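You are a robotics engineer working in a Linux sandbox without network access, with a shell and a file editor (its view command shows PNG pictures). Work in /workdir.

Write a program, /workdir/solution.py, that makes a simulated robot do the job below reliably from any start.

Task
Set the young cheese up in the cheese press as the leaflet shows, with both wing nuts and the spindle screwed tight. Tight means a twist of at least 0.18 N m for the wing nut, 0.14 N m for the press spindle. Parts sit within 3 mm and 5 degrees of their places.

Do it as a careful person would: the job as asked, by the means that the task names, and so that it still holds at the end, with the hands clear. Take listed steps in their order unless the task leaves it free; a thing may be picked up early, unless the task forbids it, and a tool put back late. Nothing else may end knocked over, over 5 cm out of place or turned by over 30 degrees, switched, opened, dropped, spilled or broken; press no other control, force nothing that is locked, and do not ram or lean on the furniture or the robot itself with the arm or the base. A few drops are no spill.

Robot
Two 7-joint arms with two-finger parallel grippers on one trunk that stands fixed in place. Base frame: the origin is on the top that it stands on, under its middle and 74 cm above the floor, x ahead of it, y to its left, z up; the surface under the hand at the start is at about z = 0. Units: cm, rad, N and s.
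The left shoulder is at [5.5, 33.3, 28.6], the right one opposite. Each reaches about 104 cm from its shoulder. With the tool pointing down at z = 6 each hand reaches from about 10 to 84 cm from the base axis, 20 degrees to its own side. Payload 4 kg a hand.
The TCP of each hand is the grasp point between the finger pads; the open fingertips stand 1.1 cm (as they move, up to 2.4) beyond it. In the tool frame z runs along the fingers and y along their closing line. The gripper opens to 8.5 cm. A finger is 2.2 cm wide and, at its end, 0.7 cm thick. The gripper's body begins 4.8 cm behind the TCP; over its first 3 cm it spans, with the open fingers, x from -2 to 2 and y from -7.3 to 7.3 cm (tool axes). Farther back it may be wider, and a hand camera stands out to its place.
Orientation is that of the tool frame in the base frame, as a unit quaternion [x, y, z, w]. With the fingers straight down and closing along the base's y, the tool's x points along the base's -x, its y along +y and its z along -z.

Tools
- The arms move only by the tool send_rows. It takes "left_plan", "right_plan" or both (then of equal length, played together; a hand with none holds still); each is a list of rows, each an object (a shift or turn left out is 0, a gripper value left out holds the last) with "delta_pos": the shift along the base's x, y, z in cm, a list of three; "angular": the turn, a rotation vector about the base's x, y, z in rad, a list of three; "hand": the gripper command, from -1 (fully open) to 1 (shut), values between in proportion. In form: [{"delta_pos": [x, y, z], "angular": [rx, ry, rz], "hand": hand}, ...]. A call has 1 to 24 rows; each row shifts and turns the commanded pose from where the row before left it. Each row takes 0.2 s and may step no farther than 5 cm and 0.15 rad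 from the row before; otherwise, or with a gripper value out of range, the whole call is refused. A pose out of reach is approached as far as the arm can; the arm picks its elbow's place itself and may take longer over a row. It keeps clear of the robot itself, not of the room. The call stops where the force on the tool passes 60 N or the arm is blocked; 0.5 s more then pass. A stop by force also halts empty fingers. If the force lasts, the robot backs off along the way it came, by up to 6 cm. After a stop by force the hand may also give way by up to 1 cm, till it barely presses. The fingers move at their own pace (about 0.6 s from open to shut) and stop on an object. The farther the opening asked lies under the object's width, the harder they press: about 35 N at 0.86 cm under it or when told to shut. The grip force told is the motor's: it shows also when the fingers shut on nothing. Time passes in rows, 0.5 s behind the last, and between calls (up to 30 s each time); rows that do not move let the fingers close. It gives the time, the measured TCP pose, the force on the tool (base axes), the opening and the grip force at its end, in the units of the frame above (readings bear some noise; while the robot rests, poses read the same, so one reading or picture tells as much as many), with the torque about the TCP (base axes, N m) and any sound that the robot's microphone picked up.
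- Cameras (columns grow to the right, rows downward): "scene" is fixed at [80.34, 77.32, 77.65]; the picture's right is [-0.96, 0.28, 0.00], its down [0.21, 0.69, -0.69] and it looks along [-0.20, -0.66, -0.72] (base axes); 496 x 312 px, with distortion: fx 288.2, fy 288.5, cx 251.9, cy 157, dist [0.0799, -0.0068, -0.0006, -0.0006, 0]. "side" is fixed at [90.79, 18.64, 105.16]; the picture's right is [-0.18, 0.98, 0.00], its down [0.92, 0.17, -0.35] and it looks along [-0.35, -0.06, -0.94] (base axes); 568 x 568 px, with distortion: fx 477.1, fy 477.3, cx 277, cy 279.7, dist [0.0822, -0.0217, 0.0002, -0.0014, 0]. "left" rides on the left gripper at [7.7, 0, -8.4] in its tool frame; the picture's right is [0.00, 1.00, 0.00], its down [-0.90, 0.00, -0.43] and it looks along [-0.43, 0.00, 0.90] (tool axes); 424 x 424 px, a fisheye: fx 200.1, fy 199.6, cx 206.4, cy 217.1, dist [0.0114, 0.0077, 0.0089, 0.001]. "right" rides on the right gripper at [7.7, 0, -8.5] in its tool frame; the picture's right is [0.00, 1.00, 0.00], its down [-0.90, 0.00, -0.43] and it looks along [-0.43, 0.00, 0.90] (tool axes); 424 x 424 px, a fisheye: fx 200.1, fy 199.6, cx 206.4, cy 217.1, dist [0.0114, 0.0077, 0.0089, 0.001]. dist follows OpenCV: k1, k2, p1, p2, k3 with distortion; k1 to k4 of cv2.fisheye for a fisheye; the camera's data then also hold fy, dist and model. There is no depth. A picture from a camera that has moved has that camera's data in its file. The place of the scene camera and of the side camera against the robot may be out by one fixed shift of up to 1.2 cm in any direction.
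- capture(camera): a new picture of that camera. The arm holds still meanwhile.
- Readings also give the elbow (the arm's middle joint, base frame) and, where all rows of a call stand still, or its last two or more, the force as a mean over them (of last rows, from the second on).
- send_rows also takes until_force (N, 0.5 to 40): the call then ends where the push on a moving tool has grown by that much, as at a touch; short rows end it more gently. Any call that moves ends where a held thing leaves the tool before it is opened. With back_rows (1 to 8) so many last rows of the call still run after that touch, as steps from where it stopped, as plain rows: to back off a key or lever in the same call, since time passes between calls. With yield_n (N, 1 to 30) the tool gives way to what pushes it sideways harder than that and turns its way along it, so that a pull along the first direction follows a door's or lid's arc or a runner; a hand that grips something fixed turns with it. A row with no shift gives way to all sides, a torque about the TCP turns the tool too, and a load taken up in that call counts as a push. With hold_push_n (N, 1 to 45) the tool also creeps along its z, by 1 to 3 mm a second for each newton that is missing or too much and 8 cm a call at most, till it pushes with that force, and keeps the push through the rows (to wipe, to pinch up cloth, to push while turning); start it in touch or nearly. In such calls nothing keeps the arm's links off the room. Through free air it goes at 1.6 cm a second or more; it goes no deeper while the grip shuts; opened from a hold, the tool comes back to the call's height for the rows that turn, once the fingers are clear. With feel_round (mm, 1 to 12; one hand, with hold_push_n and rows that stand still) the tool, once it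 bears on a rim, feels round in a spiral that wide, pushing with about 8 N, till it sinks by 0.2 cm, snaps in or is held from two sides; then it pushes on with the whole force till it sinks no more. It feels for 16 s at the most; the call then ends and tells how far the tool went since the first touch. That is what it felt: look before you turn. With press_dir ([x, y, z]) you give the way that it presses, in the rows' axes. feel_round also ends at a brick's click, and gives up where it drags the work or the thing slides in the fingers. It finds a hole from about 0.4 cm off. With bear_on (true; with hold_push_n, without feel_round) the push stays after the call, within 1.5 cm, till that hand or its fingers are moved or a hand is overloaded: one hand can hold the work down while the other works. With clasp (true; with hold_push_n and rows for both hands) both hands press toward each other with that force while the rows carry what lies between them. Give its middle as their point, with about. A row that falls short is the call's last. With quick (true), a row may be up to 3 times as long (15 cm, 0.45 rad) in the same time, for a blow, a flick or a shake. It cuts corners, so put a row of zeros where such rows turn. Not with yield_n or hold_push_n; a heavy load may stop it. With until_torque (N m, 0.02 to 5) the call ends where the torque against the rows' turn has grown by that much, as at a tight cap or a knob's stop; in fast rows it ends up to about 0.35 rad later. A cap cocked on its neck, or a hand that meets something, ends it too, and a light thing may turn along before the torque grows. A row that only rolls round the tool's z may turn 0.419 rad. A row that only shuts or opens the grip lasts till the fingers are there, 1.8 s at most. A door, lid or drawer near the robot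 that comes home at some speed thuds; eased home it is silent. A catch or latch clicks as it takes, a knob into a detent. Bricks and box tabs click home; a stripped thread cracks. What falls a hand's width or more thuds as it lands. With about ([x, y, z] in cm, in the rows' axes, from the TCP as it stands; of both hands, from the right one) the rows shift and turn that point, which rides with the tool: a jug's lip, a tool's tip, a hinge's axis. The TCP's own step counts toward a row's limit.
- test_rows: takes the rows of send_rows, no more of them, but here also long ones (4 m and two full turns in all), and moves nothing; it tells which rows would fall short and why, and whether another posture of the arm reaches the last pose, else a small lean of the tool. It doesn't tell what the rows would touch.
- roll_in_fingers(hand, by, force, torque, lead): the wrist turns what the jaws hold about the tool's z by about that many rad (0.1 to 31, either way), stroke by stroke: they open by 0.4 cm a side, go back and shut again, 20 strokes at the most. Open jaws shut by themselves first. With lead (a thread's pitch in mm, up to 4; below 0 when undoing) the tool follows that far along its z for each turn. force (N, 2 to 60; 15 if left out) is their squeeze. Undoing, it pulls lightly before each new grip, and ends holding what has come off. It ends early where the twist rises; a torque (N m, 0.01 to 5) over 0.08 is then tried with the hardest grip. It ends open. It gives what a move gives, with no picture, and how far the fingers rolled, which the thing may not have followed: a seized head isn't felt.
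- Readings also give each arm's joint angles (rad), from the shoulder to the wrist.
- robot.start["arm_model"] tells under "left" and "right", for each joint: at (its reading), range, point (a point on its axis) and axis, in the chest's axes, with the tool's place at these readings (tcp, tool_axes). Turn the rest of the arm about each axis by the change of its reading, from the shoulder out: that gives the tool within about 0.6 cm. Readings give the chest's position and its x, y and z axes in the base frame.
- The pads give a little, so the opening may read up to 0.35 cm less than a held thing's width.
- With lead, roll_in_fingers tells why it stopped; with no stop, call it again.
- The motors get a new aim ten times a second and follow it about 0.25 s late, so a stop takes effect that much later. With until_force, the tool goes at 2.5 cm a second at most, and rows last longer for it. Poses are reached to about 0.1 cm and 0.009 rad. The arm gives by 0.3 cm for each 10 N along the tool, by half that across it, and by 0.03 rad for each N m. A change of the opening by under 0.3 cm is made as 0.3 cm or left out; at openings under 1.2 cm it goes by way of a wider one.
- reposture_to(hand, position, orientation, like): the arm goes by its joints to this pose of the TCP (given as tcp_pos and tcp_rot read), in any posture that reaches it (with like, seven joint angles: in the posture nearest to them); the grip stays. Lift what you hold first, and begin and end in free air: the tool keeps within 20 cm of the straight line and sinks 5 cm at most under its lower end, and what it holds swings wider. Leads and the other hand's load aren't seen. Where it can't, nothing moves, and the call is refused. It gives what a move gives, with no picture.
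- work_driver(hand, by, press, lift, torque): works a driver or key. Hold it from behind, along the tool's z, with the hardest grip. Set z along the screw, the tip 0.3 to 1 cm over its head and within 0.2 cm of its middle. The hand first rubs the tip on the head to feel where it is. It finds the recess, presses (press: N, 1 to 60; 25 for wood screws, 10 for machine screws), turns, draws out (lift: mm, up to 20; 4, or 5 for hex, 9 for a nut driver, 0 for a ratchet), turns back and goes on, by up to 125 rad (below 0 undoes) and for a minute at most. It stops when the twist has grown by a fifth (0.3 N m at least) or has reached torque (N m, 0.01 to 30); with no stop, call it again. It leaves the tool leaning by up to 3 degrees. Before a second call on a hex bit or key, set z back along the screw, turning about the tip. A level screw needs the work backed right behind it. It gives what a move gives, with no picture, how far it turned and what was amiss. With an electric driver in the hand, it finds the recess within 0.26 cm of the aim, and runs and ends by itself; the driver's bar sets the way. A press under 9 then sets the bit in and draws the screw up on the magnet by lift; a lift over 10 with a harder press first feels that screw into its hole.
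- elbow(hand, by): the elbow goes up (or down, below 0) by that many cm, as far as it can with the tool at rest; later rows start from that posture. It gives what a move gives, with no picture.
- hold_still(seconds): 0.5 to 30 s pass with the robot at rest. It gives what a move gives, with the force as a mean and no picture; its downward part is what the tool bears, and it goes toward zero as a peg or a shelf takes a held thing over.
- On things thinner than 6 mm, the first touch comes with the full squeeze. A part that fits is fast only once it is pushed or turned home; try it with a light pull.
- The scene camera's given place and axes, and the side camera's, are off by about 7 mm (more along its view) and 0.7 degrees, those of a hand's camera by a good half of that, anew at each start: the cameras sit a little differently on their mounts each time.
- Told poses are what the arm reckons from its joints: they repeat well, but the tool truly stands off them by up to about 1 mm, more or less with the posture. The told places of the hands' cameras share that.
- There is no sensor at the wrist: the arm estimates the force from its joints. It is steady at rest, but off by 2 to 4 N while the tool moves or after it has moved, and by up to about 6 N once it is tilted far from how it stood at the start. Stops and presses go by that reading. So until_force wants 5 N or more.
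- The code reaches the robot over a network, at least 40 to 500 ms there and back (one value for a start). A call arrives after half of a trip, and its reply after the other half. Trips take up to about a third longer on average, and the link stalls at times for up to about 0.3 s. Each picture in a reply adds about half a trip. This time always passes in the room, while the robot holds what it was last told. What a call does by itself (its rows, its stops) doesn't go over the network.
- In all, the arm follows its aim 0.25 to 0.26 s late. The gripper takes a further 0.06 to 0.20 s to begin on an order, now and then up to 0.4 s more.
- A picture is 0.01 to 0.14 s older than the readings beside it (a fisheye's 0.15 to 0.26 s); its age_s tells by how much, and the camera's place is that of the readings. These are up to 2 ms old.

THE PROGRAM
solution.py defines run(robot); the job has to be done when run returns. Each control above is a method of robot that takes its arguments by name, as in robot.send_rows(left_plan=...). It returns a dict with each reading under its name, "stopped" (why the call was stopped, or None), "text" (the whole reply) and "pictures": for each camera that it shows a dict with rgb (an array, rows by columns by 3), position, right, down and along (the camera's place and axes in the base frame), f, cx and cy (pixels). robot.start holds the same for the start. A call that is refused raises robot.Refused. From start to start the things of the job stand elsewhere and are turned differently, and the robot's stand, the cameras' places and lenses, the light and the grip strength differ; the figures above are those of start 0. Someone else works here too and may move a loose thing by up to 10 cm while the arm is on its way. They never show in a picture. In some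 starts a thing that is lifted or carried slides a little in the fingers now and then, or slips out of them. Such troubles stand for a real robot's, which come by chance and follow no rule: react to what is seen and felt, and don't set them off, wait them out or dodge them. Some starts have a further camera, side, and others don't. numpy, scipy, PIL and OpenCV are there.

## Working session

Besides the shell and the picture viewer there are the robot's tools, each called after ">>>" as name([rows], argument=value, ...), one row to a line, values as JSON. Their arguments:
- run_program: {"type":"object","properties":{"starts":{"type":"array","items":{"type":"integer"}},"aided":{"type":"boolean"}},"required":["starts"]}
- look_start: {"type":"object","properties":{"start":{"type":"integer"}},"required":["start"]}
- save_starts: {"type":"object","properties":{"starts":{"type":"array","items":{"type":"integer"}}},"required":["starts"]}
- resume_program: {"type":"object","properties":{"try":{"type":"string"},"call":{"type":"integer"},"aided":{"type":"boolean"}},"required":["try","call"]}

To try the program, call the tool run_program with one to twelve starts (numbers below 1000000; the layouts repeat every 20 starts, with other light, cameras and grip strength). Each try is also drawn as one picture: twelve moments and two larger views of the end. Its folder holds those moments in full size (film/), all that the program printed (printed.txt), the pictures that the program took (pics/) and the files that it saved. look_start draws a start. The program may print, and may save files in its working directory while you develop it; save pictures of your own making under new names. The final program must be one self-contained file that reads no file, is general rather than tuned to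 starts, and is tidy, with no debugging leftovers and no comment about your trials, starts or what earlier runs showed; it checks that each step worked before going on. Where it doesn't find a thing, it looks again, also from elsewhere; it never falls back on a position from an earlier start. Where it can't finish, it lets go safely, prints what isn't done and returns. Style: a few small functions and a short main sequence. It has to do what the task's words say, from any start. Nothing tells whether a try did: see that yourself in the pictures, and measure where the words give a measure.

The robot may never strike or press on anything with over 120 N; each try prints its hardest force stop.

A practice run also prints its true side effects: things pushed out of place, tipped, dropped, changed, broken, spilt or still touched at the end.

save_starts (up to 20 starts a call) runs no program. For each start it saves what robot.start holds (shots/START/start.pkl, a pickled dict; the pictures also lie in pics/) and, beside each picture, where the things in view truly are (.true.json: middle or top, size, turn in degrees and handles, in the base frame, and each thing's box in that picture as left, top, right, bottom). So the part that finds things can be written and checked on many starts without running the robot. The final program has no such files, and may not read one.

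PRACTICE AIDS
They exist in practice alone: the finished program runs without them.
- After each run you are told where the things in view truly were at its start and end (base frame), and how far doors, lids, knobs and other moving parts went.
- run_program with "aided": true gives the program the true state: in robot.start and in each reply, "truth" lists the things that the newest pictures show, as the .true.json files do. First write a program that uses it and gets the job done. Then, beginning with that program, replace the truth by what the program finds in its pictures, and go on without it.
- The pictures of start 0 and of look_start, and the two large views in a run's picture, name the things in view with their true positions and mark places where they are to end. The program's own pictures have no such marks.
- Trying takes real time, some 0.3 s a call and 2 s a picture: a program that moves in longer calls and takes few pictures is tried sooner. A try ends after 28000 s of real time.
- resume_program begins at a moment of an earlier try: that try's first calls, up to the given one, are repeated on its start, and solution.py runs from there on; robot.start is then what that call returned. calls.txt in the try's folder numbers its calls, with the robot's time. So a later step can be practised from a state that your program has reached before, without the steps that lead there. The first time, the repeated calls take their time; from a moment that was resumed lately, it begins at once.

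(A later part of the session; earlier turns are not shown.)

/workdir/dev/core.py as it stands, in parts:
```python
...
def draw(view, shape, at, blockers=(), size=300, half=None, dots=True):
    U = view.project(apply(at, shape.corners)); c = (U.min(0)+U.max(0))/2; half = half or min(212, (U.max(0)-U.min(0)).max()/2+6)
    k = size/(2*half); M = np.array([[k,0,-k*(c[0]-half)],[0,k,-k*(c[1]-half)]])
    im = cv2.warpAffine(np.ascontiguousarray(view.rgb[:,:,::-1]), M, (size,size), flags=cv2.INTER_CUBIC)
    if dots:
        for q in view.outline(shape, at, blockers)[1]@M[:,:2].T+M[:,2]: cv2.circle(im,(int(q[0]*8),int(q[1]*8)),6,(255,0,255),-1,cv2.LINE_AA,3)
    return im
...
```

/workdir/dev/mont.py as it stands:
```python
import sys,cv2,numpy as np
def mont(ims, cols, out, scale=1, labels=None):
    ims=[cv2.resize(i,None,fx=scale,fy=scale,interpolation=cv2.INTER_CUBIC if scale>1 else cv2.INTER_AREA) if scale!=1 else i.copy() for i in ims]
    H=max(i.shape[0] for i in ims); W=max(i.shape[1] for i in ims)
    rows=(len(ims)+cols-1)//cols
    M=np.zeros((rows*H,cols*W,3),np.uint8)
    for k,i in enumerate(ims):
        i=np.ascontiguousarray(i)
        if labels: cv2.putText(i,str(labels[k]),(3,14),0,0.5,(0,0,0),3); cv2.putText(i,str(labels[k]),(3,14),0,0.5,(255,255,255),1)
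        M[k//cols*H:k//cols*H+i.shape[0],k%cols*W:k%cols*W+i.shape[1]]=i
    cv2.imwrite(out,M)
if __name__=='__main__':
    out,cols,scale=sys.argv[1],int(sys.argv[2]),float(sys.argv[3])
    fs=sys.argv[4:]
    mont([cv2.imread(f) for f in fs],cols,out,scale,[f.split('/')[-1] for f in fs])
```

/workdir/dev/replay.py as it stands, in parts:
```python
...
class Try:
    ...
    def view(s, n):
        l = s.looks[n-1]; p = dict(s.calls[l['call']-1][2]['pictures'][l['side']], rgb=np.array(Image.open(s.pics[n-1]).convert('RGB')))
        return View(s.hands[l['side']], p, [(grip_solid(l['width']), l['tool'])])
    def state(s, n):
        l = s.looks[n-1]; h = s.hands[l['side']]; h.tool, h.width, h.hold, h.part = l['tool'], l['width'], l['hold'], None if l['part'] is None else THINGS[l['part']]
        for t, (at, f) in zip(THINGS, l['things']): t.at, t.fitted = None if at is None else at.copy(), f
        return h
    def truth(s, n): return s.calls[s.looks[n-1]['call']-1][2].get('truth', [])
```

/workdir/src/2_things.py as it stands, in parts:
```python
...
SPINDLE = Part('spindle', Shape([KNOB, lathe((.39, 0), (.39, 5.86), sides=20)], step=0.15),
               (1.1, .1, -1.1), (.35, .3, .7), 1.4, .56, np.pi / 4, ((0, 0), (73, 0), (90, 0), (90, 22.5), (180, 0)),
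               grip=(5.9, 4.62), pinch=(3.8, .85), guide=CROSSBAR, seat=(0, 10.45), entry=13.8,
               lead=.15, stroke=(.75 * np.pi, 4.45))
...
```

```bash
cd /workdir && cat src/6_handling.py src/7_job.py; cat dev/footer.py; cat build.py
```

```text
# ---------------------------------------------------------------- handling the parts

def axial_grips(part, pitches=(0,)):
    """The tool poses that hold a part along its axis, or pitched off it about the fingers' ends."""
    tips, width = part.grip
    rolls = np.arange(0, 2 * np.pi - 0.01, part.period or np.pi / 12)
    return [part.at @ downward((tips + 0.6) * Z, roll) @ pose(spin=pitch * Y) @ pose((0.6 - reach_of_tips(width)) * Z)
            for roll in rolls for pitch in pitches]


def side_grips(part):
    """The tool poses that hold a fallen part from above, and leave its top free for the other hand."""
    height, width = part.pinch
    place, axis = apply(part.at, height * Z), part.at[:3, 2]
    if part in NUTS:
        closings = [part.at[:3, 0]]
    elif tilt(part.at) < 160:
        closings = [unit(np.cross(Z, axis))]
    else:
        closings = [part.at[:3, :2] @ [np.cos(a), np.sin(a)] for a in np.arange(0, np.pi, np.pi / 8)]
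    grips = []
    for y in closings + [-y for y in closings]:
        z = unit(-Z + y * y[2] + axis * max(axis[2], 0))
        depth = min(1, place[2] - part.underside - 0.15)
        grips.append(aimed(place + z * (depth - reach_of_tips(width)), z, np.cross(y, z)))
    return grips


def rough_grips(part):
    """Tool poses that hold a part anyhow, from above."""
    ends = np.r_[part.middle[:2], part.underside + 0.8]
    return [downward(ends, yaw) @ pose(spin=pitch * Y) @ pose(-1.8 * Z)
            for yaw in np.arange(0, 2 * np.pi, np.pi / 8) for pitch in (0, -.3, .3, -.6, .6)]


def roomiest(hand, part, tools, opening, axis, yaw=0):
    """Of these tool poses, one that has room and is in reach; the nearer to the axis and the yaw the better."""
    points, ranked = obstacles(part), []
    for tool in tools:
        turn = hand.split(tool)[6]
        if abs(turn) < 2.5 and hand.reaches(tool @ pose(-4 * Z)):
            room, askew = clearance(tool, opening, points), norm(swing(-axis, tool[:3, 2]))
            if room > 0.15:
                ranked.append((min(room, 1.5) - 0.15 * abs(turn - yaw) - abs(tool[2, 1]) - 5 * askew, room, tool))
    if not ranked:
        raise Setback(f'there is no room for the gripper at the {part.name}')
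    dev('roomiest', part.name, max(ranked, key=lambda r: r[0])[1], hand.split(max(ranked, key=lambda r: r[0])[2]))  #dev
    return max(ranked, key=lambda r: r[0])[2]


def make_sure(part, view):
    fit = agreement(part.shape, part.at, [view], blockers(part, part.middle))[0]
    dev('  last view', round(fit, 2))  #dev
    if fit < 0.55 * part.sure:
        raise Setback(f'the {part.name} has moved')


def approach(hand, part, views, grip, width):
    """Brings the open fingers round a part, making sure on the way that it is still there."""
    tool_on_part = inv(part.at) @ grip
    hand.fingers(width + 1.4)
    hand.travel(hand.above(grip @ pose(-5 * Z)))
    for back in 5, 0:
        if hand.move(part.at @ tool_on_part @ pose(-back * Z), 1, until_force=9):
            raise Setback(f'the hand met something on its way to the {part.name}')
        views = views + [hand.look()]
        part.at = recheck(part, views, (.2, .2, .2, .05, .05, .05))[0]
        make_sure(part, views[-1])


def check_hold(hand, views):
    """Sees how the part sits in the fingers now."""
    part, axes = hand.part, hand.tool[:3, :3]
    at = refine(part.shape, part.at, views, (.01, .05, .1, .02, .02, .05), axes)
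    fit = agreement(part.shape, at, views)[0]
    pitches = [nudged(part.shape, part.at, np.r_[0, 0, 0, 0, pitch, 0], axes) for pitch in np.arange(-.6, .61, .1)]
    sideways = 0.1 if part in NUTS and len(views) == 1 else 0.8  # one view hardly tells how far off a small part is
    shifts = box(np.arange(-sideways, sideways + .01, .1), [0], np.arange(-.8, 2, .1)) @ axes.T
    slid, slid_fit = search(part.shape, [pitches], views, shifts, 0.1, (sideways / 4, .05, .2, .02, .1, .05), axes)
    for name, a, f in ('  held', at, fit), ('  slid', slid, slid_fit):  #dev
        dev(name, (apply(a, part.shape.middle) - part.middle) @ axes, spin_of(a @ inv(part.at)) @ axes * 57, round(f, 2))  #dev
    if slid_fit > fit + 0.12:
        at, fit = slid, slid_fit
    if fit < 0.5 * part.sure:
        raise Setback(f'the {part.name} is not to be seen in the fingers')
    part.at, hand.hold = at, inv(hand.tool) @ at


def hand_over(giver, taker):
    """Passes a part that is held from the side to the other hand, which takes it along its axis."""
    part, axis = giver.part, giver.hold[:3, 2]
    lean = np.arctan2(abs(axis[0]), -axis[2]) / 2
    z, x = np.array([[0, -np.sin(lean), -np.cos(lean)], [0, -np.cos(lean), np.sin(lean)]]) * [1, giver.outward, 1]
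    giver.travel(giver.above(aimed([52, 25 * giver.outward, 17 + 7 * lean], z, np.copysign(1, axis[0]) * x)))
    views, holder = [giver.look()], (Solid([box(*b.T) for b in gripper_boxes(giver.width)]), giver.tool)
    tool_on_part = inv(part.at) @ max(axial_grips(part), key=lambda tool: tool[0, 0])
    taker.fingers(8.5)
    taker.travel(part.at @ tool_on_part @ pose(-10 * Z))
    for back in 6, 0:
        if taker.move(part.at @ tool_on_part @ pose(-back * Z), 1, until_force=12):
            raise Setback(f'the hands met at the {part.name}')
        views.append(taker.look())
        views[-1].blockers.append(holder)
        if back:
            check_hold(giver, views)
            taker.fingers(part.grip[1] + 1.4)
        part.at = recheck(part, views, (.3, .3, .3, .1, .1, .1))[0]
        giver.hold = inv(giver.tool) @ part.at
    make_sure(part, views[-1])
    taker.close_on(part, part.grip[1])
    giver.let_go()
    giver.move(giver.berth)
    part.at = taker.tool @ taker.hold


def pick_out(hand, part, views):
    """Grips a part anyhow that lies too cramped for a proper grip, so that it can be set down elsewhere."""
    span = min(2 * part.shape.radius, 7)
    grip = roomiest(hand, part, rough_grips(part), span + 1.4, Z)
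    approach(hand, part, views, grip, span)
    hand.close_on(part, np.ptp(apply(inv(hand.tool) @ part.at, part.shape.corners)[:, 1]), doubt=span - 1)
    hand.move(hand.tool @ pose(-6 * Z), 1)


def fetch(hands, hand, part, views):
    """Picks a part up; returns the hand that then holds it along its axis."""
    if part in (MOULD, CHEESE, DISC) and tilt(part.at) > 90:
        part.at = turned(part.at, part.middle, np.pi * part.at[:3, 0])
    fallen = tilt(part.at) > 58
    grips, width = (side_grips(part), part.pinch[1]) if fallen else (axial_grips(part, (0, -.17, .17, -.35, .35)), part.grip[1])
    try:
        grip = roomiest(hand, part, grips, width + 1.4, part.at[:3, 2])
    except Setback:
        pick_out(hand, part, views)
        raise
    approach(hand, part, views, grip, width)
    hand.close_on(part, width)
    hand.move(pose(3 * Z) @ hand.tool, 1)
    if fallen:
        other = hands[hand is hands[0]]
        hand_over(hand, other)
        return other
    return hand


def seat_of(part, height):
    """The pose of a part's place in the press, with its underside at the given height."""
    seat = PRESS.at @ pose([part.seat[0], 0, height])
    if part.guide is not PRESS:
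        seat[:2, 3] = part.guide.middle[:2]
    return seat


def take_aim(hand, part):
    """Sees where the press, the guide and the held part are."""
    view = hand.look()
    check_hold(hand, [view])
    follow_press([view], part.entry)
    if part.guide is not PRESS:
        part.guide.at = recheck(part.guide, [view], (.1, .1, 0, 0, 0, .005))[0]


def depth_for(hand, part):
    """The height in the press at which the held part is to be let go."""
    tips = inv(hand.hold)[2, 3] - reach_of_tips(hand.width)
    return max(part.seat[1] + TURNS * part.lead, part.tips_above - tips)


def lower(hand, part, goal):
    """Lowers the held part from over its place, feeling for the way in if it meets a rim; tells whether it is in."""
    depth = depth_for(hand, part)
    hand.settle(goal(part.entry + 0.25))
    touched = hand.move(goal(depth - 0.3 * bool(part.lead)), 0.25, until_force=6)
    dev('lowered', part.name, touched, part.at[2, 3] - depth)  #dev
    if part.at[2, 3] > depth + 0.22 and part is not CHEESE:
        before = hand.tool[:3, 3].copy()  #dev
        hand.send([{}] * 2, hold_push_n=8, feel_round=4)
        dev('felt', hand.tool[:3, 3] - before, part.at[2, 3] - depth)  #dev
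    return part.at[2, 3] < depth + 0.22


def insert(hand, part):
    """Sets the held part into its place in the press, or starts it on its thread, and lets go."""
    seat = seat_of(part, depth_for(hand, part))
    yaws = np.arange(0, 2 * np.pi, np.pi if part is CROSSBAR else np.pi / 12)
    tools = [seat @ pose(spin=yaw * Z) @ inv(hand.hold) for yaw in yaws]
    yawed = inv(seat) @ roomiest(hand, part, tools, hand.width + 1, Z, 1.5 if part.lead else 0) @ hand.hold

    def goal(height):
        return seat_of(part, height) @ yawed @ inv(hand.hold)

    hand.travel(hand.above(goal(part.entry + 3)))
    for _ in range(3):
        take_aim(hand, part)
        hand.move(goal(part.entry + 2), 2)
        take_aim(hand, part)
        if lower(hand, part, goal):
            if part.lead:
                hand.send([row(spin=-np.pi / 16 * Z)] * 16, hold_push_n=4, until_torque=0.4,
                          about=[*(part.at - hand.tool)[:2, 3], 0])
            hand.let_go()
            part.at[2, 3] = part.seat[1] + TURNS * part.lead
            return
        hand.move(pose((part.entry + 3 - part.at[2, 3]) * Z) @ hand.tool, 1)
    raise Setback(f'the {part.name} would not go in')


def wind_on(hand, slack):
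    """Turns on in small steps; tells whether the twist grows to well over what counts as tight."""
    for step in range(25):
        dev('    twist', round(hand.twist - slack, 2), end='')  #dev
        if hand.twist - slack > 0.55:
            return True
        if step > 4 and hand.twist - slack < 0.1:
            break
        hand.send([row(spin=-0.03 * Z)], until_torque=1)
    return False


def tighten(hand, part, views):
    """Screws a part that is on its thread down, stroke by stroke, till it is tight."""
    (stroke, opening), width = part.stroke, 2 * part.shape.corners[:, 0].max()
    part.at, part.tight = turned(part.at, part.middle, swing(part.at[:3, 2], Z)), False
    grips = [pose(0.4 * Z) @ grip for grip in axial_grips(part)]
    approach(hand, part, views, roomiest(hand, part, grips, width + 1.4, Z, stroke / 2), width)
    place, over = hand.tool[:3, 3].copy(), hand.tool[2, 3] - part.at[2, 3]
    for n in range(round(3 * np.pi * TURNS / stroke)):
        slack, turn = hand.twist, hand.split(hand.tool)[6] + stroke / 2
        sink = np.clip(place[2] - over - part.seat[1], 0, part.lead * max(turn, 0) / (2 * np.pi))
        rows = [row(place - hand.tool[:3, 3]), *finger_rows(opening)] + [row(-sink / 20 * Z, -max(turn, 0) / 20 * Z)] * 20
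        stopped = hand.send(rows, until_torque=0.3)
        place[2] -= sink
        dev('  stroke', n, hand.tool[:3, 3] - place, slack, hand.twist, hand.width, stopped)  #dev
        part.tight = stopped and wind_on(hand, slack)
        if part.tight:
            break
        back = (stroke / 2 - hand.split(hand.tool)[6] + 0.3) // part.period * part.period
        hand.send(finger_rows(width + 1.4) + [row(spin=back / 12 * Z)] * 12)
    part.at[2, 3] = place[2] - over
    hand.let_go()


# ---------------------------------------------------------------- the job

def in_place(part, play):
    """Whether a part is in its place in the press, or no more than play above it."""
    off = apply(inv(seat_of(part, part.seat[1])), part.middle) - part.shape.middle
    dev('in place?', part.name, off, round(tilt(part.at), 1))  #dev
    return norm(off[:2]) < 0.35 and -0.35 < off[2] < 0.3 + play and tilt(part.at) < 8 + 8 * play


def recover(hand):
    """Sets down what the hand holds, on a free spot of the table, and draws the hand back."""
    with suppress(Setback):
        if hand.part:
            free = GRID[minimum_filter(free_cells(hand.part), 45) & (hand.outward * (GRID[..., 1] - PRESS.at[1, 3]) > 20)]
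            spot = free[norm(free - [52, hand.part.middle[1], 0], axis=1).argmin()]
            hand.travel(hand.above(pose((spot - hand.part.middle) * [1, 1, 0]) @ hand.tool))
    with suppress(Setback):
        if hand.part:
            hand.move(pose(-hand.part.underside * Z) @ hand.tool, 0.5, until_force=5)
    with suppress(Setback):
        hand.let_go()


def install(hands, part):
    """Looks at a part and does what it still needs, till it is seen to be in its place."""
    for _ in range(9):
        try:
            hand, views = find(hands, part)
            if in_place(part, 0) and (part.tight or not part.lead):
                part.fitted = True
                return
            if part.lead and in_place(part, TURNS * part.lead):
                tighten(hand, part, views)
            else:
                insert(fetch(hands, hand, part, views), part)
        except Setback as setback:
            print(f'Trying the {part.name} again: {setback}')
            for hand in sorted(hands, key=lambda hand: hand.part is not None):
                recover(hand)
    raise Failure(f'the {part.name} could not be fitted')


def run(robot):
    hands = [Hand(robot, 'left'), Hand(robot, 'right')]
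    try:
        for hand in hands:
            hand.untwist()
        get_bearings(hands)
        for part in PARTS:
            install(hands, part)
        print('The cheese is set up in the press.')
    except Failure as failure:
        print(f'Gave up: {failure}. Not done:', ', '.join(part.name for part in PARTS if not part.fitted))
    for hand in hands:
        with suppress(Setback):
            hand.travel(hand.berth)


# ================================================================ dev only
import pickle, time
np.set_printoptions(suppress=True, linewidth=170, precision=2)
_rec = {'calls': [], 'shots': 0, 't': 0}
def dev(*a, **k): print(*[round(float(x), 2) if isinstance(x, (float, np.floating)) else x for x in a], **k)
class _Proxy:
    def __init__(s, robot): s._r = robot; s.Refused = robot.Refused; s.start = robot.start
    def __getattr__(s, name):
        def call(**k):
            try: r = getattr(s._r, name)(**k)
            except s.Refused as e: _rec['calls'].append((name, k, str(e))); print('REFUSED', name, e); raise
            q = dict(r); q['pictures'] = {c: {a: b for a, b in p.items() if a != 'rgb'} for c, p in r.get('pictures', {}).items()}
            _rec['calls'].append((name, k, q))
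            if name == 'capture': _rec['shots'] += 1; print('[%d/%d]' % (len(_rec['calls']), _rec['shots']), end='')
            for l in r['text'].split('\n'):
                if 'sound' in l or 'hear' in l or 'felt' in l or 'feel' in l: print('TEXT', l[:200])
            if r.get('stopped') and 'asked' not in r['stopped']: print('STOP', len(_rec['calls']), r['stopped'][:110])
            return r
        return call
_look = Hand.look
_rec['looks'] = []
def _look2(hand):
    v = _look(hand)
    _rec['looks'].append(dict(call=len(_rec['calls']), side=hand.side, mount=hand.mount.copy(), tint=hand.tint.copy(), tool=hand.tool.copy(), width=hand.width,
        hold=hand.hold, part=THINGS.index(hand.part) if hand.part else None, things=[(None if t.at is None else t.at.copy(), getattr(t, 'fitted', False)) for t in THINGS]))
    return v
Hand.look = _look2
_run = run
def run(robot):
    import sys, io, traceback
    out, log, t0 = sys.stdout, io.StringIO(), time.time()
    sys.stdout = log
    try: _run(_Proxy(robot))
    except Exception: traceback.print_exc(file=log); print('CRASH')
    finally:
        sys.stdout = out
        open('dev.txt', 'w').write(log.getvalue())
        pickle.dump({'start': {k: v for k, v in robot.start.items() if k != 'pictures'}, 'calls': _rec['calls'], 'looks': _rec['looks'], 'table': TABLE}, open('log.pkl', 'wb'))
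        for l in log.getvalue().split('\n'):
            l = l.split(']')[-1] if l.startswith('[') and 'Trying' in l else l
            if any(w in l for w in ('Trying', 'Gave up', 'set up', 'CRASH', 'Error', 'Looking')): print(l[:130])
        print('calls', len(_rec['calls']), 'shots', _rec['shots'], 'real %.0f cpu %.0f mem %.0f' % (time.time() - t0, time.process_time(), __import__('resource').getrusage(0).ru_maxrss / 1e3))
import glob, sys, pickle, base64, zlib
s = ''.join(open(f).read() for f in sorted(glob.glob('src/*.py')))
if 'final' in sys.argv: s = ''.join(l for l in s.splitlines(True) if not l.rstrip().endswith('#dev'))
else: s += open('dev/footer.py').read()
if 'resume' in sys.argv:   # build.py resume RUN SHOT : state as it was at the look after SHOT; resume at the printed call
    i = sys.argv.index('resume'); L = pickle.load(open(glob.glob('runs/%s*' % sys.argv[i+1])[0] + '/log.pkl', 'rb')); n = int(sys.argv[i+2])
    st = dict(things=L['looks'][n]['things'], table=L['table'], hands={l['side']: (l['mount'], l['tint']) for l in L['looks']})
    print('resume at call', L['looks'][n-1]['call'], [f for _, f in st['things']])
    s += '''
import zlib, base64
_st = pickle.loads(zlib.decompress(base64.b64decode(%r)))
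def _bearings(hands):
    TABLE[:] = _st['table']
    for h in hands: h.mount, h.tint = _st['hands'][h.side]
    for t, (at, f) in zip(THINGS, _st['things']): t.at, t.fitted = at, f
get_bearings = _bearings; Hand.untwist = lambda h: None
_install = install
def install(hands, part):
    if not part.fitted: _install(hands, part)
''' % base64.b64encode(zlib.compress(pickle.dumps(st)))
for a in sys.argv[1:]:
    if a.endswith('.py'): s += open(a).read()
open('solution.py', 'w').write(s); compile(s, 'solution.py', 'exec'); print(len(s.splitlines()), 'lines')
```

```bash
cd /workdir && cat dev/lg.sh; cat dev/l1.py; cat dev/replay.py; cat dev/core.py; cat dev/n4.py; ls runs/023_start8
```

```text
#!/bin/bash
# lg.sh RUN from-pattern nlines
awk -v p="$2" '$0~p{f=1} f' runs/$1/dev.txt | awk '!(prev==$0){print} {prev=$0}' | sed 's/\(\[[0-9]*\/[0-9]*\]\)\{1,\}\(\[[0-9]*\/[0-9]*\]\)/\2/' | head -$3 | cut -c1-140
import pickle,sys,numpy as np
from scipy.spatial.transform import Rotation
np.set_printoptions(suppress=True,precision=2,linewidth=170)
L=pickle.load(open(sys.argv[1]+'/log.pkl','rb')); side=sys.argv[2]; last=None
for i,(n,k,r) in enumerate(L['calls'],1):
    if isinstance(r,str) or n=='capture': continue
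    p=np.array(r[side+'_tcp_pos']); R=Rotation.from_quat(r[side+'_tcp_rot']).as_matrix()
    if int(sys.argv[3])<=i<=int(sys.argv[4]):
        rows=k.get(side+'_plan',[]); d=sum((np.array(x.get('delta_pos',[0,0,0])) for x in rows),np.zeros(3))
        print(i,n[:4],len(rows),'t%.0f'%r['t'],'cmd',d,'got',p-last,'at',p,'reach %.1f'%np.linalg.norm(p-30.5*R[:,2]-[5.5,33.3*(1 if side=='left' else -1),28.6]),'F',np.array(r[side+'_force']).round(0),'q4 %.2f'%r[side+'_joint angles'][3],(r['stopped'] or '')[30:60])
    last=p
if len(sys.argv)>5: print(L['start']['arm_model'][side])
"""Try(dir): .view(n) = View of shot n (1-based), .state(n) sets THINGS as they were at that shot, .truth(n)"""
from core import *
import core
from PIL import Image
def _dev(*a, **k): print(*[round(float(x), 2) if isinstance(x, (float, np.floating)) else x for x in a], **k)
core.dev = dev = _dev
class Try:
    def __init__(s, d):
        d = glob.glob('runs/%s*' % d)[0]; s.L = pickle.load(open(d+'/log.pkl','rb')); s.looks = s.L['looks']; s.calls = s.L['calls']
        s.pics = sorted((f for f in glob.glob(d+'/pics/*.png') if not os.path.basename(f).startswith('000')), key=lambda f: int(os.path.basename(f).split('_')[0]))
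        s.pics = s.pics[len(s.pics)-len(s.looks):]; s.hands = {}; TABLE[:] = s.L['table']
        for side in ('left', 'right'):
            h = s.hands[side] = Hand(types.SimpleNamespace(start=s.L['start']), side); l = ([l for l in s.looks if l['side'] == side] or s.looks)[-1]; h.mount, h.tint = l['mount'], l['tint']
    def view(s, n):
        l = s.looks[n-1]; p = dict(s.calls[l['call']-1][2]['pictures'][l['side']], rgb=np.array(Image.open(s.pics[n-1]).convert('RGB')))
        return View(s.hands[l['side']], p, [(grip_solid(l['width']), l['tool'])])
    def state(s, n):
        l = s.looks[n-1]; h = s.hands[l['side']]; h.tool, h.width, h.hold, h.part = l['tool'], l['width'], l['hold'], None if l['part'] is None else THINGS[l['part']]
        for t, (at, f) in zip(THINGS, l['things']): t.at, t.fitted = None if at is None else at.copy(), f
        return h
    def truth(s, n): return s.calls[s.looks[n-1]['call']-1][2].get('truth', [])
import glob, os, pickle, types, time
_root = os.path.dirname(os.path.dirname(os.path.abspath(__file__)))
for _f in sorted(glob.glob(_root+'/src/*.py')): exec(compile(open(_f).read(), _f, 'exec'))
from mont import mont
np.set_printoptions(suppress=True, linewidth=170, precision=2)
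class FakeHand:
    def __init__(s): s.mount = np.eye(4); s.tint = np.zeros(3)
def grip_solid(w): return Solid([box(*b.T) for b in gripper_boxes(w)[:-1]])
def dataset(pat='runs/012_start*'):
    out = {}
    for f in sorted(glob.glob(pat)):
        d = pickle.load(open(f+'/log.pkl','rb')); d['hands'] = {'left':FakeHand(),'right':FakeHand()}; S = grip_solid(8.5)
        for l in d['log']:
            T = np.eye(4); T[:3,:3] = l['R']; T[:3,3] = l['p']; l['tool'] = T
            l['view'] = View(d['hands'][l['side']], l['pic'], [(S, T)])
        for side in ('left','right'):
            L = [l for l in d['log'] if l['side']==side]; M = [inv(l['tool'])@l['view'].told for l in L]
            C = pose(np.mean([m[:3,3] for m in M],0), np.mean([spin_of(m) for m in M],0))
            for l in L: l['tool'] = l['view'].told@inv(C)
        out[int(f.split('start')[-1])] = d
    return out
def draw(view, shape, at, blockers=(), size=300, half=None, dots=True):
    U = view.project(apply(at, shape.corners)); c = (U.min(0)+U.max(0))/2; half = half or min(212, (U.max(0)-U.min(0)).max()/2+6)
    k = size/(2*half); M = np.array([[k,0,-k*(c[0]-half)],[0,k,-k*(c[1]-half)]])
    im = cv2.warpAffine(np.ascontiguousarray(view.rgb[:,:,::-1]), M, (size,size), flags=cv2.INTER_CUBIC)
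    if dots:
        for q in view.outline(shape, at, blockers)[1]@M[:,:2].T+M[:,2]: cv2.circle(im,(int(q[0]*8),int(q[1]*8)),6,(255,0,255),-1,cv2.LINE_AA,3)
    return im
def fit_dims(make, dims, items, fixed=(), reach=1.0):
    """one GN step on dimensions; items = [(view, pose, blockers)]"""
    from scipy.spatial import cKDTree
    S = make(**dims); keys = [k for k in dims if k not in fixed]; f = lambda s: np.c_[s.points, s.faces[0]+s.faces[1], np.abs(s.tangents)]
    Ds = []
    for k in keys:
        S2 = make(**{**dims, k: dims[k]+0.003}); D = S2.points[cKDTree(f(S2)).query(f(S))[1]]-S.points
        D -= S.tangents*(D*S.tangents).sum(1)[:,None]; D[norm(D,axis=1)>0.012] = 0; Ds.append(D/0.003)
    tree = cKDTree(S.points); J=[]; d=[]; w=[]
    for view, at, bl in items:
        P,u,n,g,_ = view.outline(S, at, bl)
        if not len(P): continue
        i = tree.query(apply(inv(at),P))[1]; a,b = view.seek(u,n,reach); d.append(a); w.append(b)
        J.append(np.array([(D[i]*(g@at[:3,:3])).sum(1) for D in Ds]).T)
    J=np.vstack(J); d=np.concatenate(d); w0=np.concatenate(w); dz=np.zeros(len(keys))
    for _ in range(5):
        W=J.T*w0/(1+(2*(d-J@dz)/reach)**2); dz=np.linalg.solve(W@J+np.eye(len(keys))*400, W@d)
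    return {**dims, **{k: dims[k]+v for k,v in zip(keys,dz)}}, np.median(np.abs(d))
NAMES={'press':'cheese press','leaflet':'cheese press leaflet','mould':'cheese mould','cheese':'young cheese','follower':'wooden follower','spindle':'press spindle'}
def truths(T,thing): return [t for t in T if t['name']==NAMES.get(thing.name,thing.name)]
def centre(thing,at): c=thing.shape.corners; return apply(at,(c.min(0)+c.max(0))/2)
def nearest_truth(T,thing,at): return min(truths(T,thing),key=lambda t:norm(t['centre']-centre(thing,at)))
from replay import *
import sys
for run in sys.argv[1:]:
    T = Try(run); last=None
    for n,l in enumerate(T.looks,1):
        if l['part'] is None: last=None; continue
        h = T.state(n); p = h.part; at = h.tool@h.hold
        tr = truths(T.truth(n), p)
        if not tr: print('   none'); continue
        t = nearest_truth(T.truth(n), p, at)
        true = apply(inv(h.tool), np.array(t['centre'])); est = apply(inv(h.tool), centre(p, at))
        if last is None or last[0] is not p: print('\n', run[-6:], n, p.name[:8], 'est', est, 'err', est-true, 't', t['tilt'], end=' | ')
        elif norm(true-last[1])>0.17 or norm(est-last[2])>.15: print('\n      MOVE', n, 'true', true-last[1], 'est', est-last[2], 't', t['tilt'], end='')
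        last = p, true, est
calls.txt
dev.txt
film
film.png
log.pkl
pics
printed.txt
solution.py
```

```bash
cd /workdir && grep -n "spindle" runs/023_start8/dev.txt | cut -c1-170 | sed -n 1,50p; grep -n "STOP\|Trying" runs/023_start8/dev.txt | cut -c1-170
```

```text
11:  guess spindle [41.96 32.66  3.45] 91 0.62
236:[596/109][599/110][602/111]  guess spindle [42.27 33.41  3.12] 90 0.7
237:in place? spindle [ 33.17  -8.29 -13.43] 90.1
238:in place? spindle [ 33.17  -8.29 -13.43] 90.1
239:roomiest spindle 4.84 [45.76 31.9   4.62  0.   -0.    0.   -0.37]
240:[609/112]  recheck spindle [ 0.04  0.09 -0.06] 89.6 0.72
242:Trying the spindle again: the hand met something on its way to the spindle
243:[619/113][622/114][625/115]  guess spindle [42.09 33.13  3.09] 90 0.71
244:in place? spindle [ 32.97  -8.04 -13.43] 89.9
245:in place? spindle [ 32.97  -8.04 -13.43] 89.9
246:roomiest spindle 4.82 [45.57 31.63  4.61 -0.   -0.    0.   -0.37]
247:[632/116]  recheck spindle [ 0.01 -0.01 -0.03] 89.7 0.71
249:Trying the spindle again: the hand met something on its way to the spindle
250:[642/117][645/118][648/119]  guess spindle [41.89 32.78  3.09] 90 0.72
251:in place? spindle [ 32.73  -7.79 -13.43] 89.9
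252:in place? spindle [ 32.73  -7.79 -13.43] 89.9
253:roomiest spindle 4.83 [45.39 31.3   4.62 -0.   -0.    0.   -0.35]
254:[655/120]  recheck spindle [ 0.01 -0.01 -0.03] 89.7 0.72
256:Trying the spindle again: the hand met something on its way to the spindle
257:[665/121][668/122][671/123]  guess spindle [41.7  32.4   3.12] 90 0.71
258:in place? spindle [ 32.49  -7.55 -13.43] 90.2
259:in place? spindle [ 32.49  -7.55 -13.43] 90.2
260:roomiest spindle 4.84 [45.22 30.98  4.63  0.   -0.    0.   -0.33]
261:[678/124]  recheck spindle [-0.01 -0.02 -0.03] 89.9 0.72
263:Trying the spindle again: the hand met something on its way to the spindle
264:[688/125][691/126][694/127]  guess spindle [41.51 32.04  3.18] 90 0.72
265:in place? spindle [ 32.27  -7.3  -13.41] 90.5
266:in place? spindle [ 32.27  -7.3  -13.41] 90.5
267:roomiest spindle 4.88 [45.05 30.66  4.66  0.   -0.    0.   -0.3 ]
268:[701/128]  recheck spindle [ 0.02 -0.   -0.07] 90.0 0.72
270:Trying the spindle again: the hand met something on its way to the spindle
271:[711/129][714/130][717/131]  guess spindle [41.35 31.71  3.13] 90 0.7
272:in place? spindle [ 32.07  -7.11 -13.43] 90.3
273:in place? spindle [ 32.07  -7.11 -13.43] 90.3
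274:roomiest spindle 4.85 [44.91 30.38  4.63  0.   -0.    0.   -0.28]
275:[724/132]  recheck spindle [ 0.02  0.02 -0.06] 89.8 0.72
277:Trying the spindle again: the hand met something on its way to the spindle
278:[734/133][737/134][740/135]  guess spindle [41.17 31.38  3.15] 90 0.71
279:in place? spindle [ 31.85  -6.88 -13.41] 90.3
280:in place? spindle [ 31.85  -6.88 -13.41] 90.3
281:roomiest spindle 4.87 [44.75 30.09  4.65  0.   -0.    0.   -0.27]
282:[747/136]  recheck spindle [ 0.01  0.02 -0.07] 89.7 0.72
284:Trying the spindle again: the hand met something on its way to the spindle
285:[757/137][760/138][763/139]  guess spindle [41.09 31.17  3.08] 90 0.72
286:in place? spindle [ 31.66  -6.73 -13.41] 89.6
287:in place? spindle [ 31.66  -6.73 -13.41] 89.6
288:roomiest spindle 4.83 [44.65 29.87  4.62 -0.   -0.01  0.   -0.26]
289:[770/140]  recheck spindle [-0.02 -0.01  0.05] 90.0 0.73
291:Trying the spindle again: the hand met something on its way to the spindle
292:[780/141][783/142][786/143]  guess spindle [40.9  30.8   3.13] 90 0.71
65:STOP 189 stopped in row 6 (right hand): the held thing left the tool; the commanded pose is now the measured one
66:Trying the cheese again: the cheese slipped out of the fingers
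76:STOP 215 stopped in row 6 (right hand): the held thing left the tool; the commanded pose is now the measured one
77:Trying the cheese again: the cheese slipped out of the fingers
161:STOP 401 stopped in row 2 (left hand): it sank and bears again, or is held from two sides; the commanded pose is now th
184:    twist 0.33STOP 446 stopped in row 1 (left hand): the held thing left the tool; the commanded pose is now the measured one
185:    twist 0.13    twist 0.1    twist 0.13    twist 0.52STOP 450 stopped in row 1 (left hand): the held thing left the tool; the commanded pose is now the measured one
187:    twist 0.26STOP 453 stopped in row 1 (left hand): the held thing left the tool; the commanded pose is now the measured one
232:    twist 0.42STOP 575 stopped in row 1 (left hand): the held thing left the tool; the commanded pose is now the measured one
242:Trying the spindle again: the hand met something on its way to the spindle
249:Trying the spindle again: the hand met something on its way to the spindle
256:Trying the spindle again: the hand met something on its way to the spindle
263:Trying the spindle again: the hand met something on its way to the spindle
270:Trying the spindle again: the hand met something on its way to the spindle
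277:Trying the spindle again: the hand met something on its way to the spindle
284:Trying the spindle again: the hand met something on its way to the spindle
291:Trying the spindle again: the hand met something on its way to the spindle
298:Trying the spindle again: the hand met something on its way to the spindle
```

```bash
cd /workdir && export OMP_NUM_THREADS=1 && cat dev/mont.py; cat > dev/o1.py <<'E'
from replay import *
T = Try('023_start8')
ims=[]
for n in (109,110,111,112):
    T.state(n); v=T.view(n)
    ims.append(draw(v, SPINDLE.shape, SPINDLE.at, size=500, half=130, dots=False))
cv2.imwrite('tmp/o1.png', np.vstack([np.hstack(ims[:2]),np.hstack(ims[2:])]))
for t in T.truth(112): print({k:v for k,v in t.items() if k not in ('box',)})
E
python3 dev/o1.py; python3 dev/l1.py runs/023_start8 left 600 612
```

```text
import sys,cv2,numpy as np
def mont(ims, cols, out, scale=1, labels=None):
    ims=[cv2.resize(i,None,fx=scale,fy=scale,interpolation=cv2.INTER_CUBIC if scale>1 else cv2.INTER_AREA) if scale!=1 else i.copy() for i in ims]
    H=max(i.shape[0] for i in ims); W=max(i.shape[1] for i in ims)
    rows=(len(ims)+cols-1)//cols
    M=np.zeros((rows*H,cols*W,3),np.uint8)
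    for k,i in enumerate(ims):
        i=np.ascontiguousarray(i)
        if labels: cv2.putText(i,str(labels[k]),(3,14),0,0.5,(0,0,0),3); cv2.putText(i,str(labels[k]),(3,14),0,0.5,(255,255,255),1)
        M[k//cols*H:k//cols*H+i.shape[0],k%cols*W:k%cols*W+i.shape[1]]=i
    cv2.imwrite(out,M)
if __name__=='__main__':
    out,cols,scale=sys.argv[1],int(sys.argv[2]),float(sys.argv[3])
    fs=sys.argv[4:]
    mont([cv2.imread(f) for f in fs],cols,out,scale,[f.split('/')[-1] for f in fs])
{'name': 'cheese press', 'centre': [49.8, -3.2, 7.5], 'size': [18.4, 12.0, 15.0], 'yaw': 107.0, 'tilt': 0, 'foot_top_z': [0.0, 15.0]}
{'name': 'draining disc', 'centre': [49.7, -3.3, 2.2], 'size': [5.8, 5.8, 0.8], 'yaw': 129.0, 'tilt': 0, 'foot_top_z': [1.8, 2.6]}
{'name': 'cheese mould', 'centre': [49.8, -3.1, 5.4], 'size': [5.8, 5.8, 5.6], 'yaw': -155.0, 'tilt': 0, 'foot_top_z': [2.6, 8.2]}
{'name': 'young cheese', 'centre': [49.9, -3.2, 4.8], 'size': [4.8, 4.8, 4.4], 'yaw': 34.0, 'tilt': 0, 'foot_top_z': [2.6, 7.0]}
{'name': 'wooden follower', 'centre': [49.9, -3.1, 8.9], 'size': [4.9, 4.9, 3.9], 'yaw': -71.0, 'tilt': 0, 'foot_top_z': [7.0, 10.9]}
{'name': 'crossbar', 'centre': [49.8, -3.3, 13.0], 'size': [16.8, 3.2, 1.6], 'yaw': 107.0, 'tilt': 0, 'foot_top_z': [12.2, 13.8]}
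{'name': 'press spindle', 'centre': [46.1, 31.9, 3.1], 'size': [5.0, 5.0, 7.7], 'yaw': 66.0, 'tilt': 90, 'foot_top_z': [-0.2, 6.4]}
{'name': 'wing nut', 'centre': [47.7, 3.5, 14.8], 'size': [4.0, 1.8, 2.1], 'yaw': 24.0, 'tilt': 0, 'foot_top_z': [13.8, 15.9]}
{'name': 'wing nut', 'centre': [51.8, -9.9, 14.8], 'size': [4.0, 1.8, 2.1], 'yaw': 8.0, 'tilt': 0, 'foot_top_z': [13.8, 15.9]}
{'name': 'spindle parts board', 'centre': [54.0, 29.0, 1.9], 'size': [26.0, 29.6, 3.8], 'yaw': 91.0, 'tilt': 0, 'foot_top_z': [0.0, 3.8]}
{'name': 'cheese press leaflet', 'centre': [27.4, 6.7, 13.3], 'size': [42.0, 19.3, 26.5], 'yaw': 89.0, 'tilt': 0, 'foot_top_z': [0.0, 26.5]}
{'name': 'mould parts board', 'centre': [52.6, -30.9, 0.8], 'size': [26.0, 29.6, 1.6], 'yaw': 90.0, 'tilt': 0, 'foot_top_z': [0.0, 1.6]}
600 send 22 t1191 cmd [-0.06  0.01  0.01] got [-0.01  0.06  0.03] at [47.56 30.23 11.13] reach 44.0 F [ 0. -0. -0.] q4 1.93 
601 hold 0 t1192 cmd [0. 0. 0.] got [0.   0.   0.01] at [47.56 30.23 11.14] reach 44.0 F [ 1. -0. -0.] q4 1.93 
603 send 2 t1195 cmd [0. 0. 0.] got [ 0.    0.   -0.01] at [47.56 30.23 11.13] reach 44.0 F [ 1. -0. -0.] q4 1.93 
604 send 2 t1196 cmd [0.   0.   1.36] got [-0.03  0.01  1.33] at [47.53 30.24 12.46] reach 44.4 F [ 2. -1. -2.] q4 1.92 
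605 send 24 t1201 cmd [-1.74  1.63  0.03] got [-1.7   1.52  0.01] at [45.83 31.76 12.47] reach 42.9 F [ 2. -0.  1.] q4 1.97 
606 send 3 t1202 cmd [-0.03  0.03  0.  ] got [-0.09  0.04 -0.03] at [45.74 31.8  12.44] reach 42.8 F [ 2.  0. -1.] q4 1.97 
607 send 6 t1205 cmd [ 0.02  0.1  -2.82] got [ 0.03  0.08 -2.74] at [45.77 31.88  9.7 ] reach 41.8 F [-0. -1. -0.] q4 2.00 
608 hold 0 t1206 cmd [0. 0. 0.] got [0.   0.   0.01] at [45.77 31.88  9.71] reach 41.8 F [-0. -0. -0.] q4 2.00 
610 send 9 t1208 cmd [-0.    0.07 -5.11] got [-0.02  0.08 -4.11] at [45.75 31.96  5.6 ] reach 40.9 F [0. 1. 2.] q4 2.04 the force on the tool changed 
611 send 2 t1210 cmd [0. 0. 0.] got [ 0.    0.02 -0.01] at [45.75 31.98  5.59] reach 40.8 F [1. 1. 0.] q4 2.04 
612 send 8 t1212 cmd [-0.02  0.01  6.  ] got [0.05 0.01 5.98] at [45.8  31.99 11.57] reach 42.4 F [ 1.  0. -1.] q4 1.98 
```

View /workdir/tmp/o1.png

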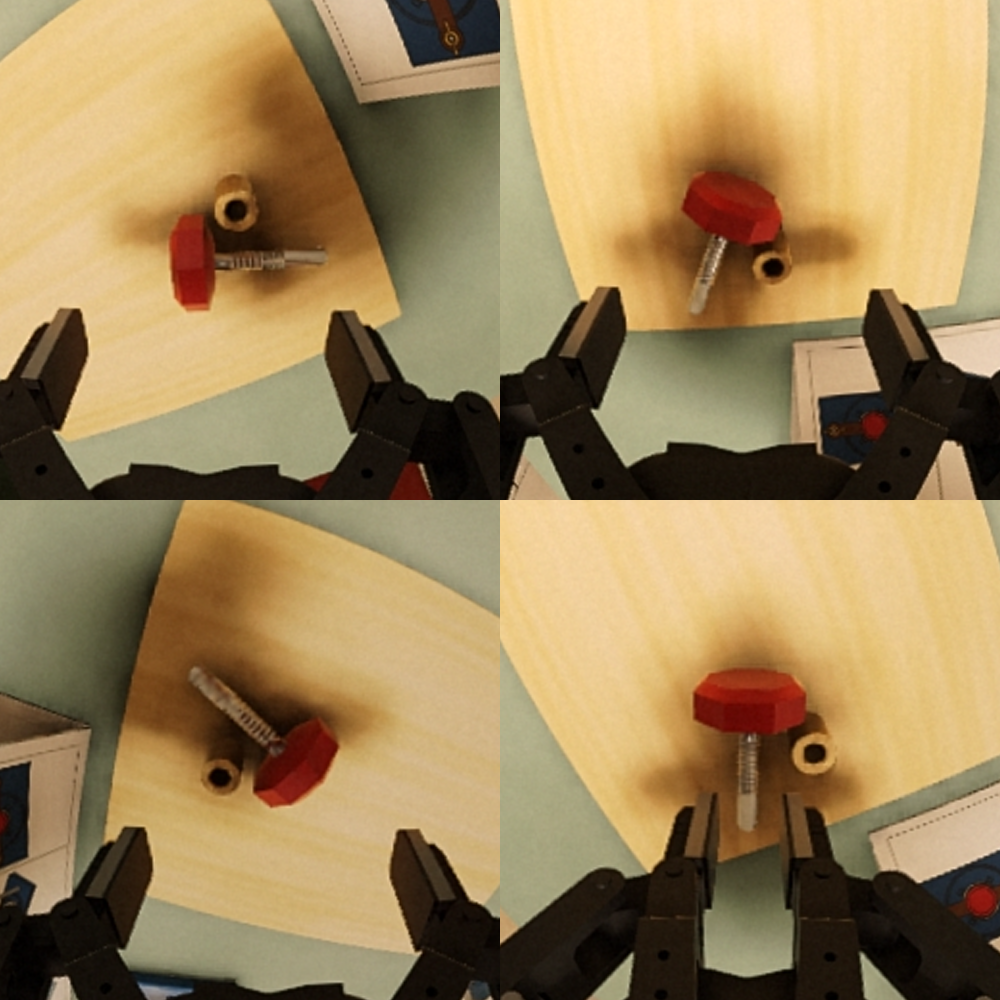

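```bash
cd /workdir && export OMP_NUM_THREADS=1 && for r in runs/023_*; do echo "== $r"; grep -n "Trying" $r/dev.txt | cut -c1-150 | awk '{k=$0; sub(/^[0-9]*:/,"",k); if(k!=p)print; p=k}'; done; python3 dev/l1.py runs/023_start8 right 180 216
```

```text
== runs/023_start10
33:Trying the draining disc again: the draining disc slipped out of the fingers
== runs/023_start11
== runs/023_start15
132:Trying the wing nut again: the hand met something on its way to the wing nut
234:Trying the spindle again: stopped in row 2 (right hand): the held thing left the tool; the commanded pose is now the measured one
== runs/023_start16
113:Trying the crossbar again: the fingers read 7.84 cm on the crossbar
314:Trying the spindle again: the press is not where it was
385:Trying the spindle again: the spindle slipped out of the fingers
== runs/023_start17
90:Trying the cheese again: there is no room for the gripper at the cheese
== runs/023_start19
== runs/023_start2
== runs/023_start5
89:Trying the follower again: the follower slipped out of the fingers
== runs/023_start7
44:Trying the mould again: the right arm fell short of [ 31. -36.  11.]
50:Trying the mould again: the right arm fell short of [ 32. -36.   6.]
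54:Trying the mould again: the right arm fell short of [ 31. -36.  11.]
64:Trying the mould again: the right arm fell short of [ 32. -36.   6.]
== runs/023_start8
66:Trying the cheese again: the cheese slipped out of the fingers
242:Trying the spindle again: the hand met something on its way to the spindle
180 send 21 t338 cmd [ 0.06 -0.04  0.01] got [ 0.01  0.   -0.02] at [ 52.91 -20.22  18.37] reach 53.2 F [-0.  3. -0.] q4 1.56 
181 send 12 t342 cmd [ 0.05 -0.04 -7.21] got [ 0.08 -0.02 -7.21] at [ 52.99 -20.24  11.16] reach 51.2 F [1. 2. 2.] q4 1.64 
182 hold 0 t343 cmd [0. 0. 0.] got [0. 0. 0.] at [ 52.99 -20.24  11.16] reach 51.2 F [1. 2. 2.] q4 1.64 
184 send 9 t346 cmd [-0.03 -0.05 -5.08] got [-0.05 -0.07 -5.1 ] at [ 52.94 -20.31   6.06] reach 50.0 F [1. 3. 1.] q4 1.69 
185 hold 0 t347 cmd [0. 0. 0.] got [0.03 0.01 0.05] at [ 52.97 -20.3    6.11] reach 50.0 F [1. 3. 1.] q4 1.69 
187 send 2 t348 cmd [0. 0. 0.] got [0. 0. 0.] at [ 52.97 -20.3    6.11] reach 50.0 F [1. 3. 1.] q4 1.69 
188 send 6 t350 cmd [0. 0. 3.] got [0.04 0.07 3.  ] at [ 53.01 -20.23   9.11] reach 50.6 F [-1.  1. -1.] q4 1.66 
189 send 6 t352 cmd [ 0.    0.   12.65] got [ 0.04 -0.03 12.72] at [ 53.05 -20.26  21.83] reach 54.8 F [-0.  3. -1.] q4 1.49  the held thing left the tool;
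190 send 0 t352 cmd [0. 0. 0.] got [-0.01  0.    0.02] at [ 53.04 -20.26  21.85] reach 54.8 F [ 0.  2. -1.] q4 1.49 
191 send 0 t355 cmd [0. 0. 0.] got [ 0.    0.   -0.01] at [ 53.04 -20.26  21.84] reach 54.8 F [ 0.  1. -1.] q4 1.49 
192 send 2 t356 cmd [0. 0. 0.] got [ 0.    0.   -0.01] at [ 53.04 -20.26  21.83] reach 54.8 F [ 0.  2. -1.] q4 1.49 
193 send 8 t358 cmd [0.02 0.03 6.  ] got [-0.05  0.05  6.04] at [ 52.99 -20.21  27.87] reach 57.7 F [ 1.  2. -2.] q4 1.36 
194 send 0 t359 cmd [0. 0. 0.] got [ 0.   -0.01 -0.03] at [ 52.99 -20.22  27.84] reach 57.7 F [ 1.  2. -2.] q4 1.36 
195 send 2 t361 cmd [0. 0. 0.] got [0. 0. 0.] at [ 52.99 -20.22  27.84] reach 57.7 F [ 1.  2. -2.] q4 1.36 
196 send 21 t365 cmd [ 0.05 -0.04 -2.18] got [ 0.02 -0.06 -2.18] at [ 53.01 -20.28  25.66] reach 56.5 F [-1.  1.  1.] q4 1.43 
197 hold 0 t366 cmd [0. 0. 0.] got [0.01 0.   0.01] at [ 53.02 -20.28  25.67] reach 56.5 F [-1.  2.  1.] q4 1.43 
199 send 22 t371 cmd [ 0.02  0.02 -0.01] got [ 0.03  0.06 -0.02] at [ 53.05 -20.22  25.65] reach 56.4 F [-1.  0.  0.] q4 1.42 
200 hold 0 t372 cmd [0. 0. 0.] got [0.   0.   0.01] at [ 53.05 -20.22  25.66] reach 56.4 F [-0.  1.  0.] q4 1.42 
202 send 22 t378 cmd [-0.01 -0.04 -0.  ] got [-0.03 -0.05 -0.02] at [ 53.02 -20.27  25.64] reach 56.3 F [ 0. -0.  1.] q4 1.41 
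203 hold 0 t379 cmd [0. 0. 0.] got [0.   0.   0.01] at [ 53.02 -20.27  25.65] reach 56.3 F [ 1. -0.  1.] q4 1.41 
205 send 2 t381 cmd [0. 0. 0.] got [0. 0. 0.] at [ 53.02 -20.27  25.65] reach 56.3 F [ 0. -0.  1.] q4 1.41 
206 send 23 t386 cmd [-0.93 -1.14 -7.24] got [-0.89 -1.09 -7.2 ] at [ 52.13 -21.36  18.45] reach 52.3 F [0. 1. 0.] q4 1.59 
207 send 2 t387 cmd [-0.04 -0.05 -2.84] got [-0.05 -0.05 -2.79] at [ 52.08 -21.41  15.66] reach 51.3 F [0. 1. 2.] q4 1.63 
208 send 8 t390 cmd [ 0.01 -0.   -4.45] got [-0.07  0.01 -4.52] at [ 52.01 -21.4   11.14] reach 50.0 F [-0.  0.  1.] q4 1.69 
209 hold 0 t391 cmd [0. 0. 0.] got [0.01 0.   0.01] at [ 52.02 -21.4   11.15] reach 49.9 F [-0.  0.  1.] q4 1.69 
211 send 9 t394 cmd [ 0.05  0.01 -5.04] got [ 0.11  0.   -5.03] at [ 52.13 -21.4    6.12] reach 48.8 F [-1.  1.  0.] q4 1.73 
212 hold 0 t395 cmd [0. 0. 0.] got [0.01 0.   0.02] at [ 52.14 -21.4    6.14] reach 48.9 F [-1.  1.  0.] q4 1.73 
214 send 2 t396 cmd [0. 0. 0.] got [-0.01  0.01  0.  ] at [ 52.13 -21.39   6.14] reach 48.9 F [0. 2. 0.] q4 1.73 
215 send 6 t398 cmd [0. 0. 3.] got [-0.01 -0.05  2.91] at [ 52.12 -21.44   9.05] reach 49.4 F [ 0.  1. -2.] q4 1.71  the held thing left the tool;
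216 send 0 t399 cmd [0. 0. 0.] got [-0.01  0.   -0.03] at [ 52.11 -21.44   9.02] reach 49.4 F [ 1.  1. -2.] q4 1.71 
```

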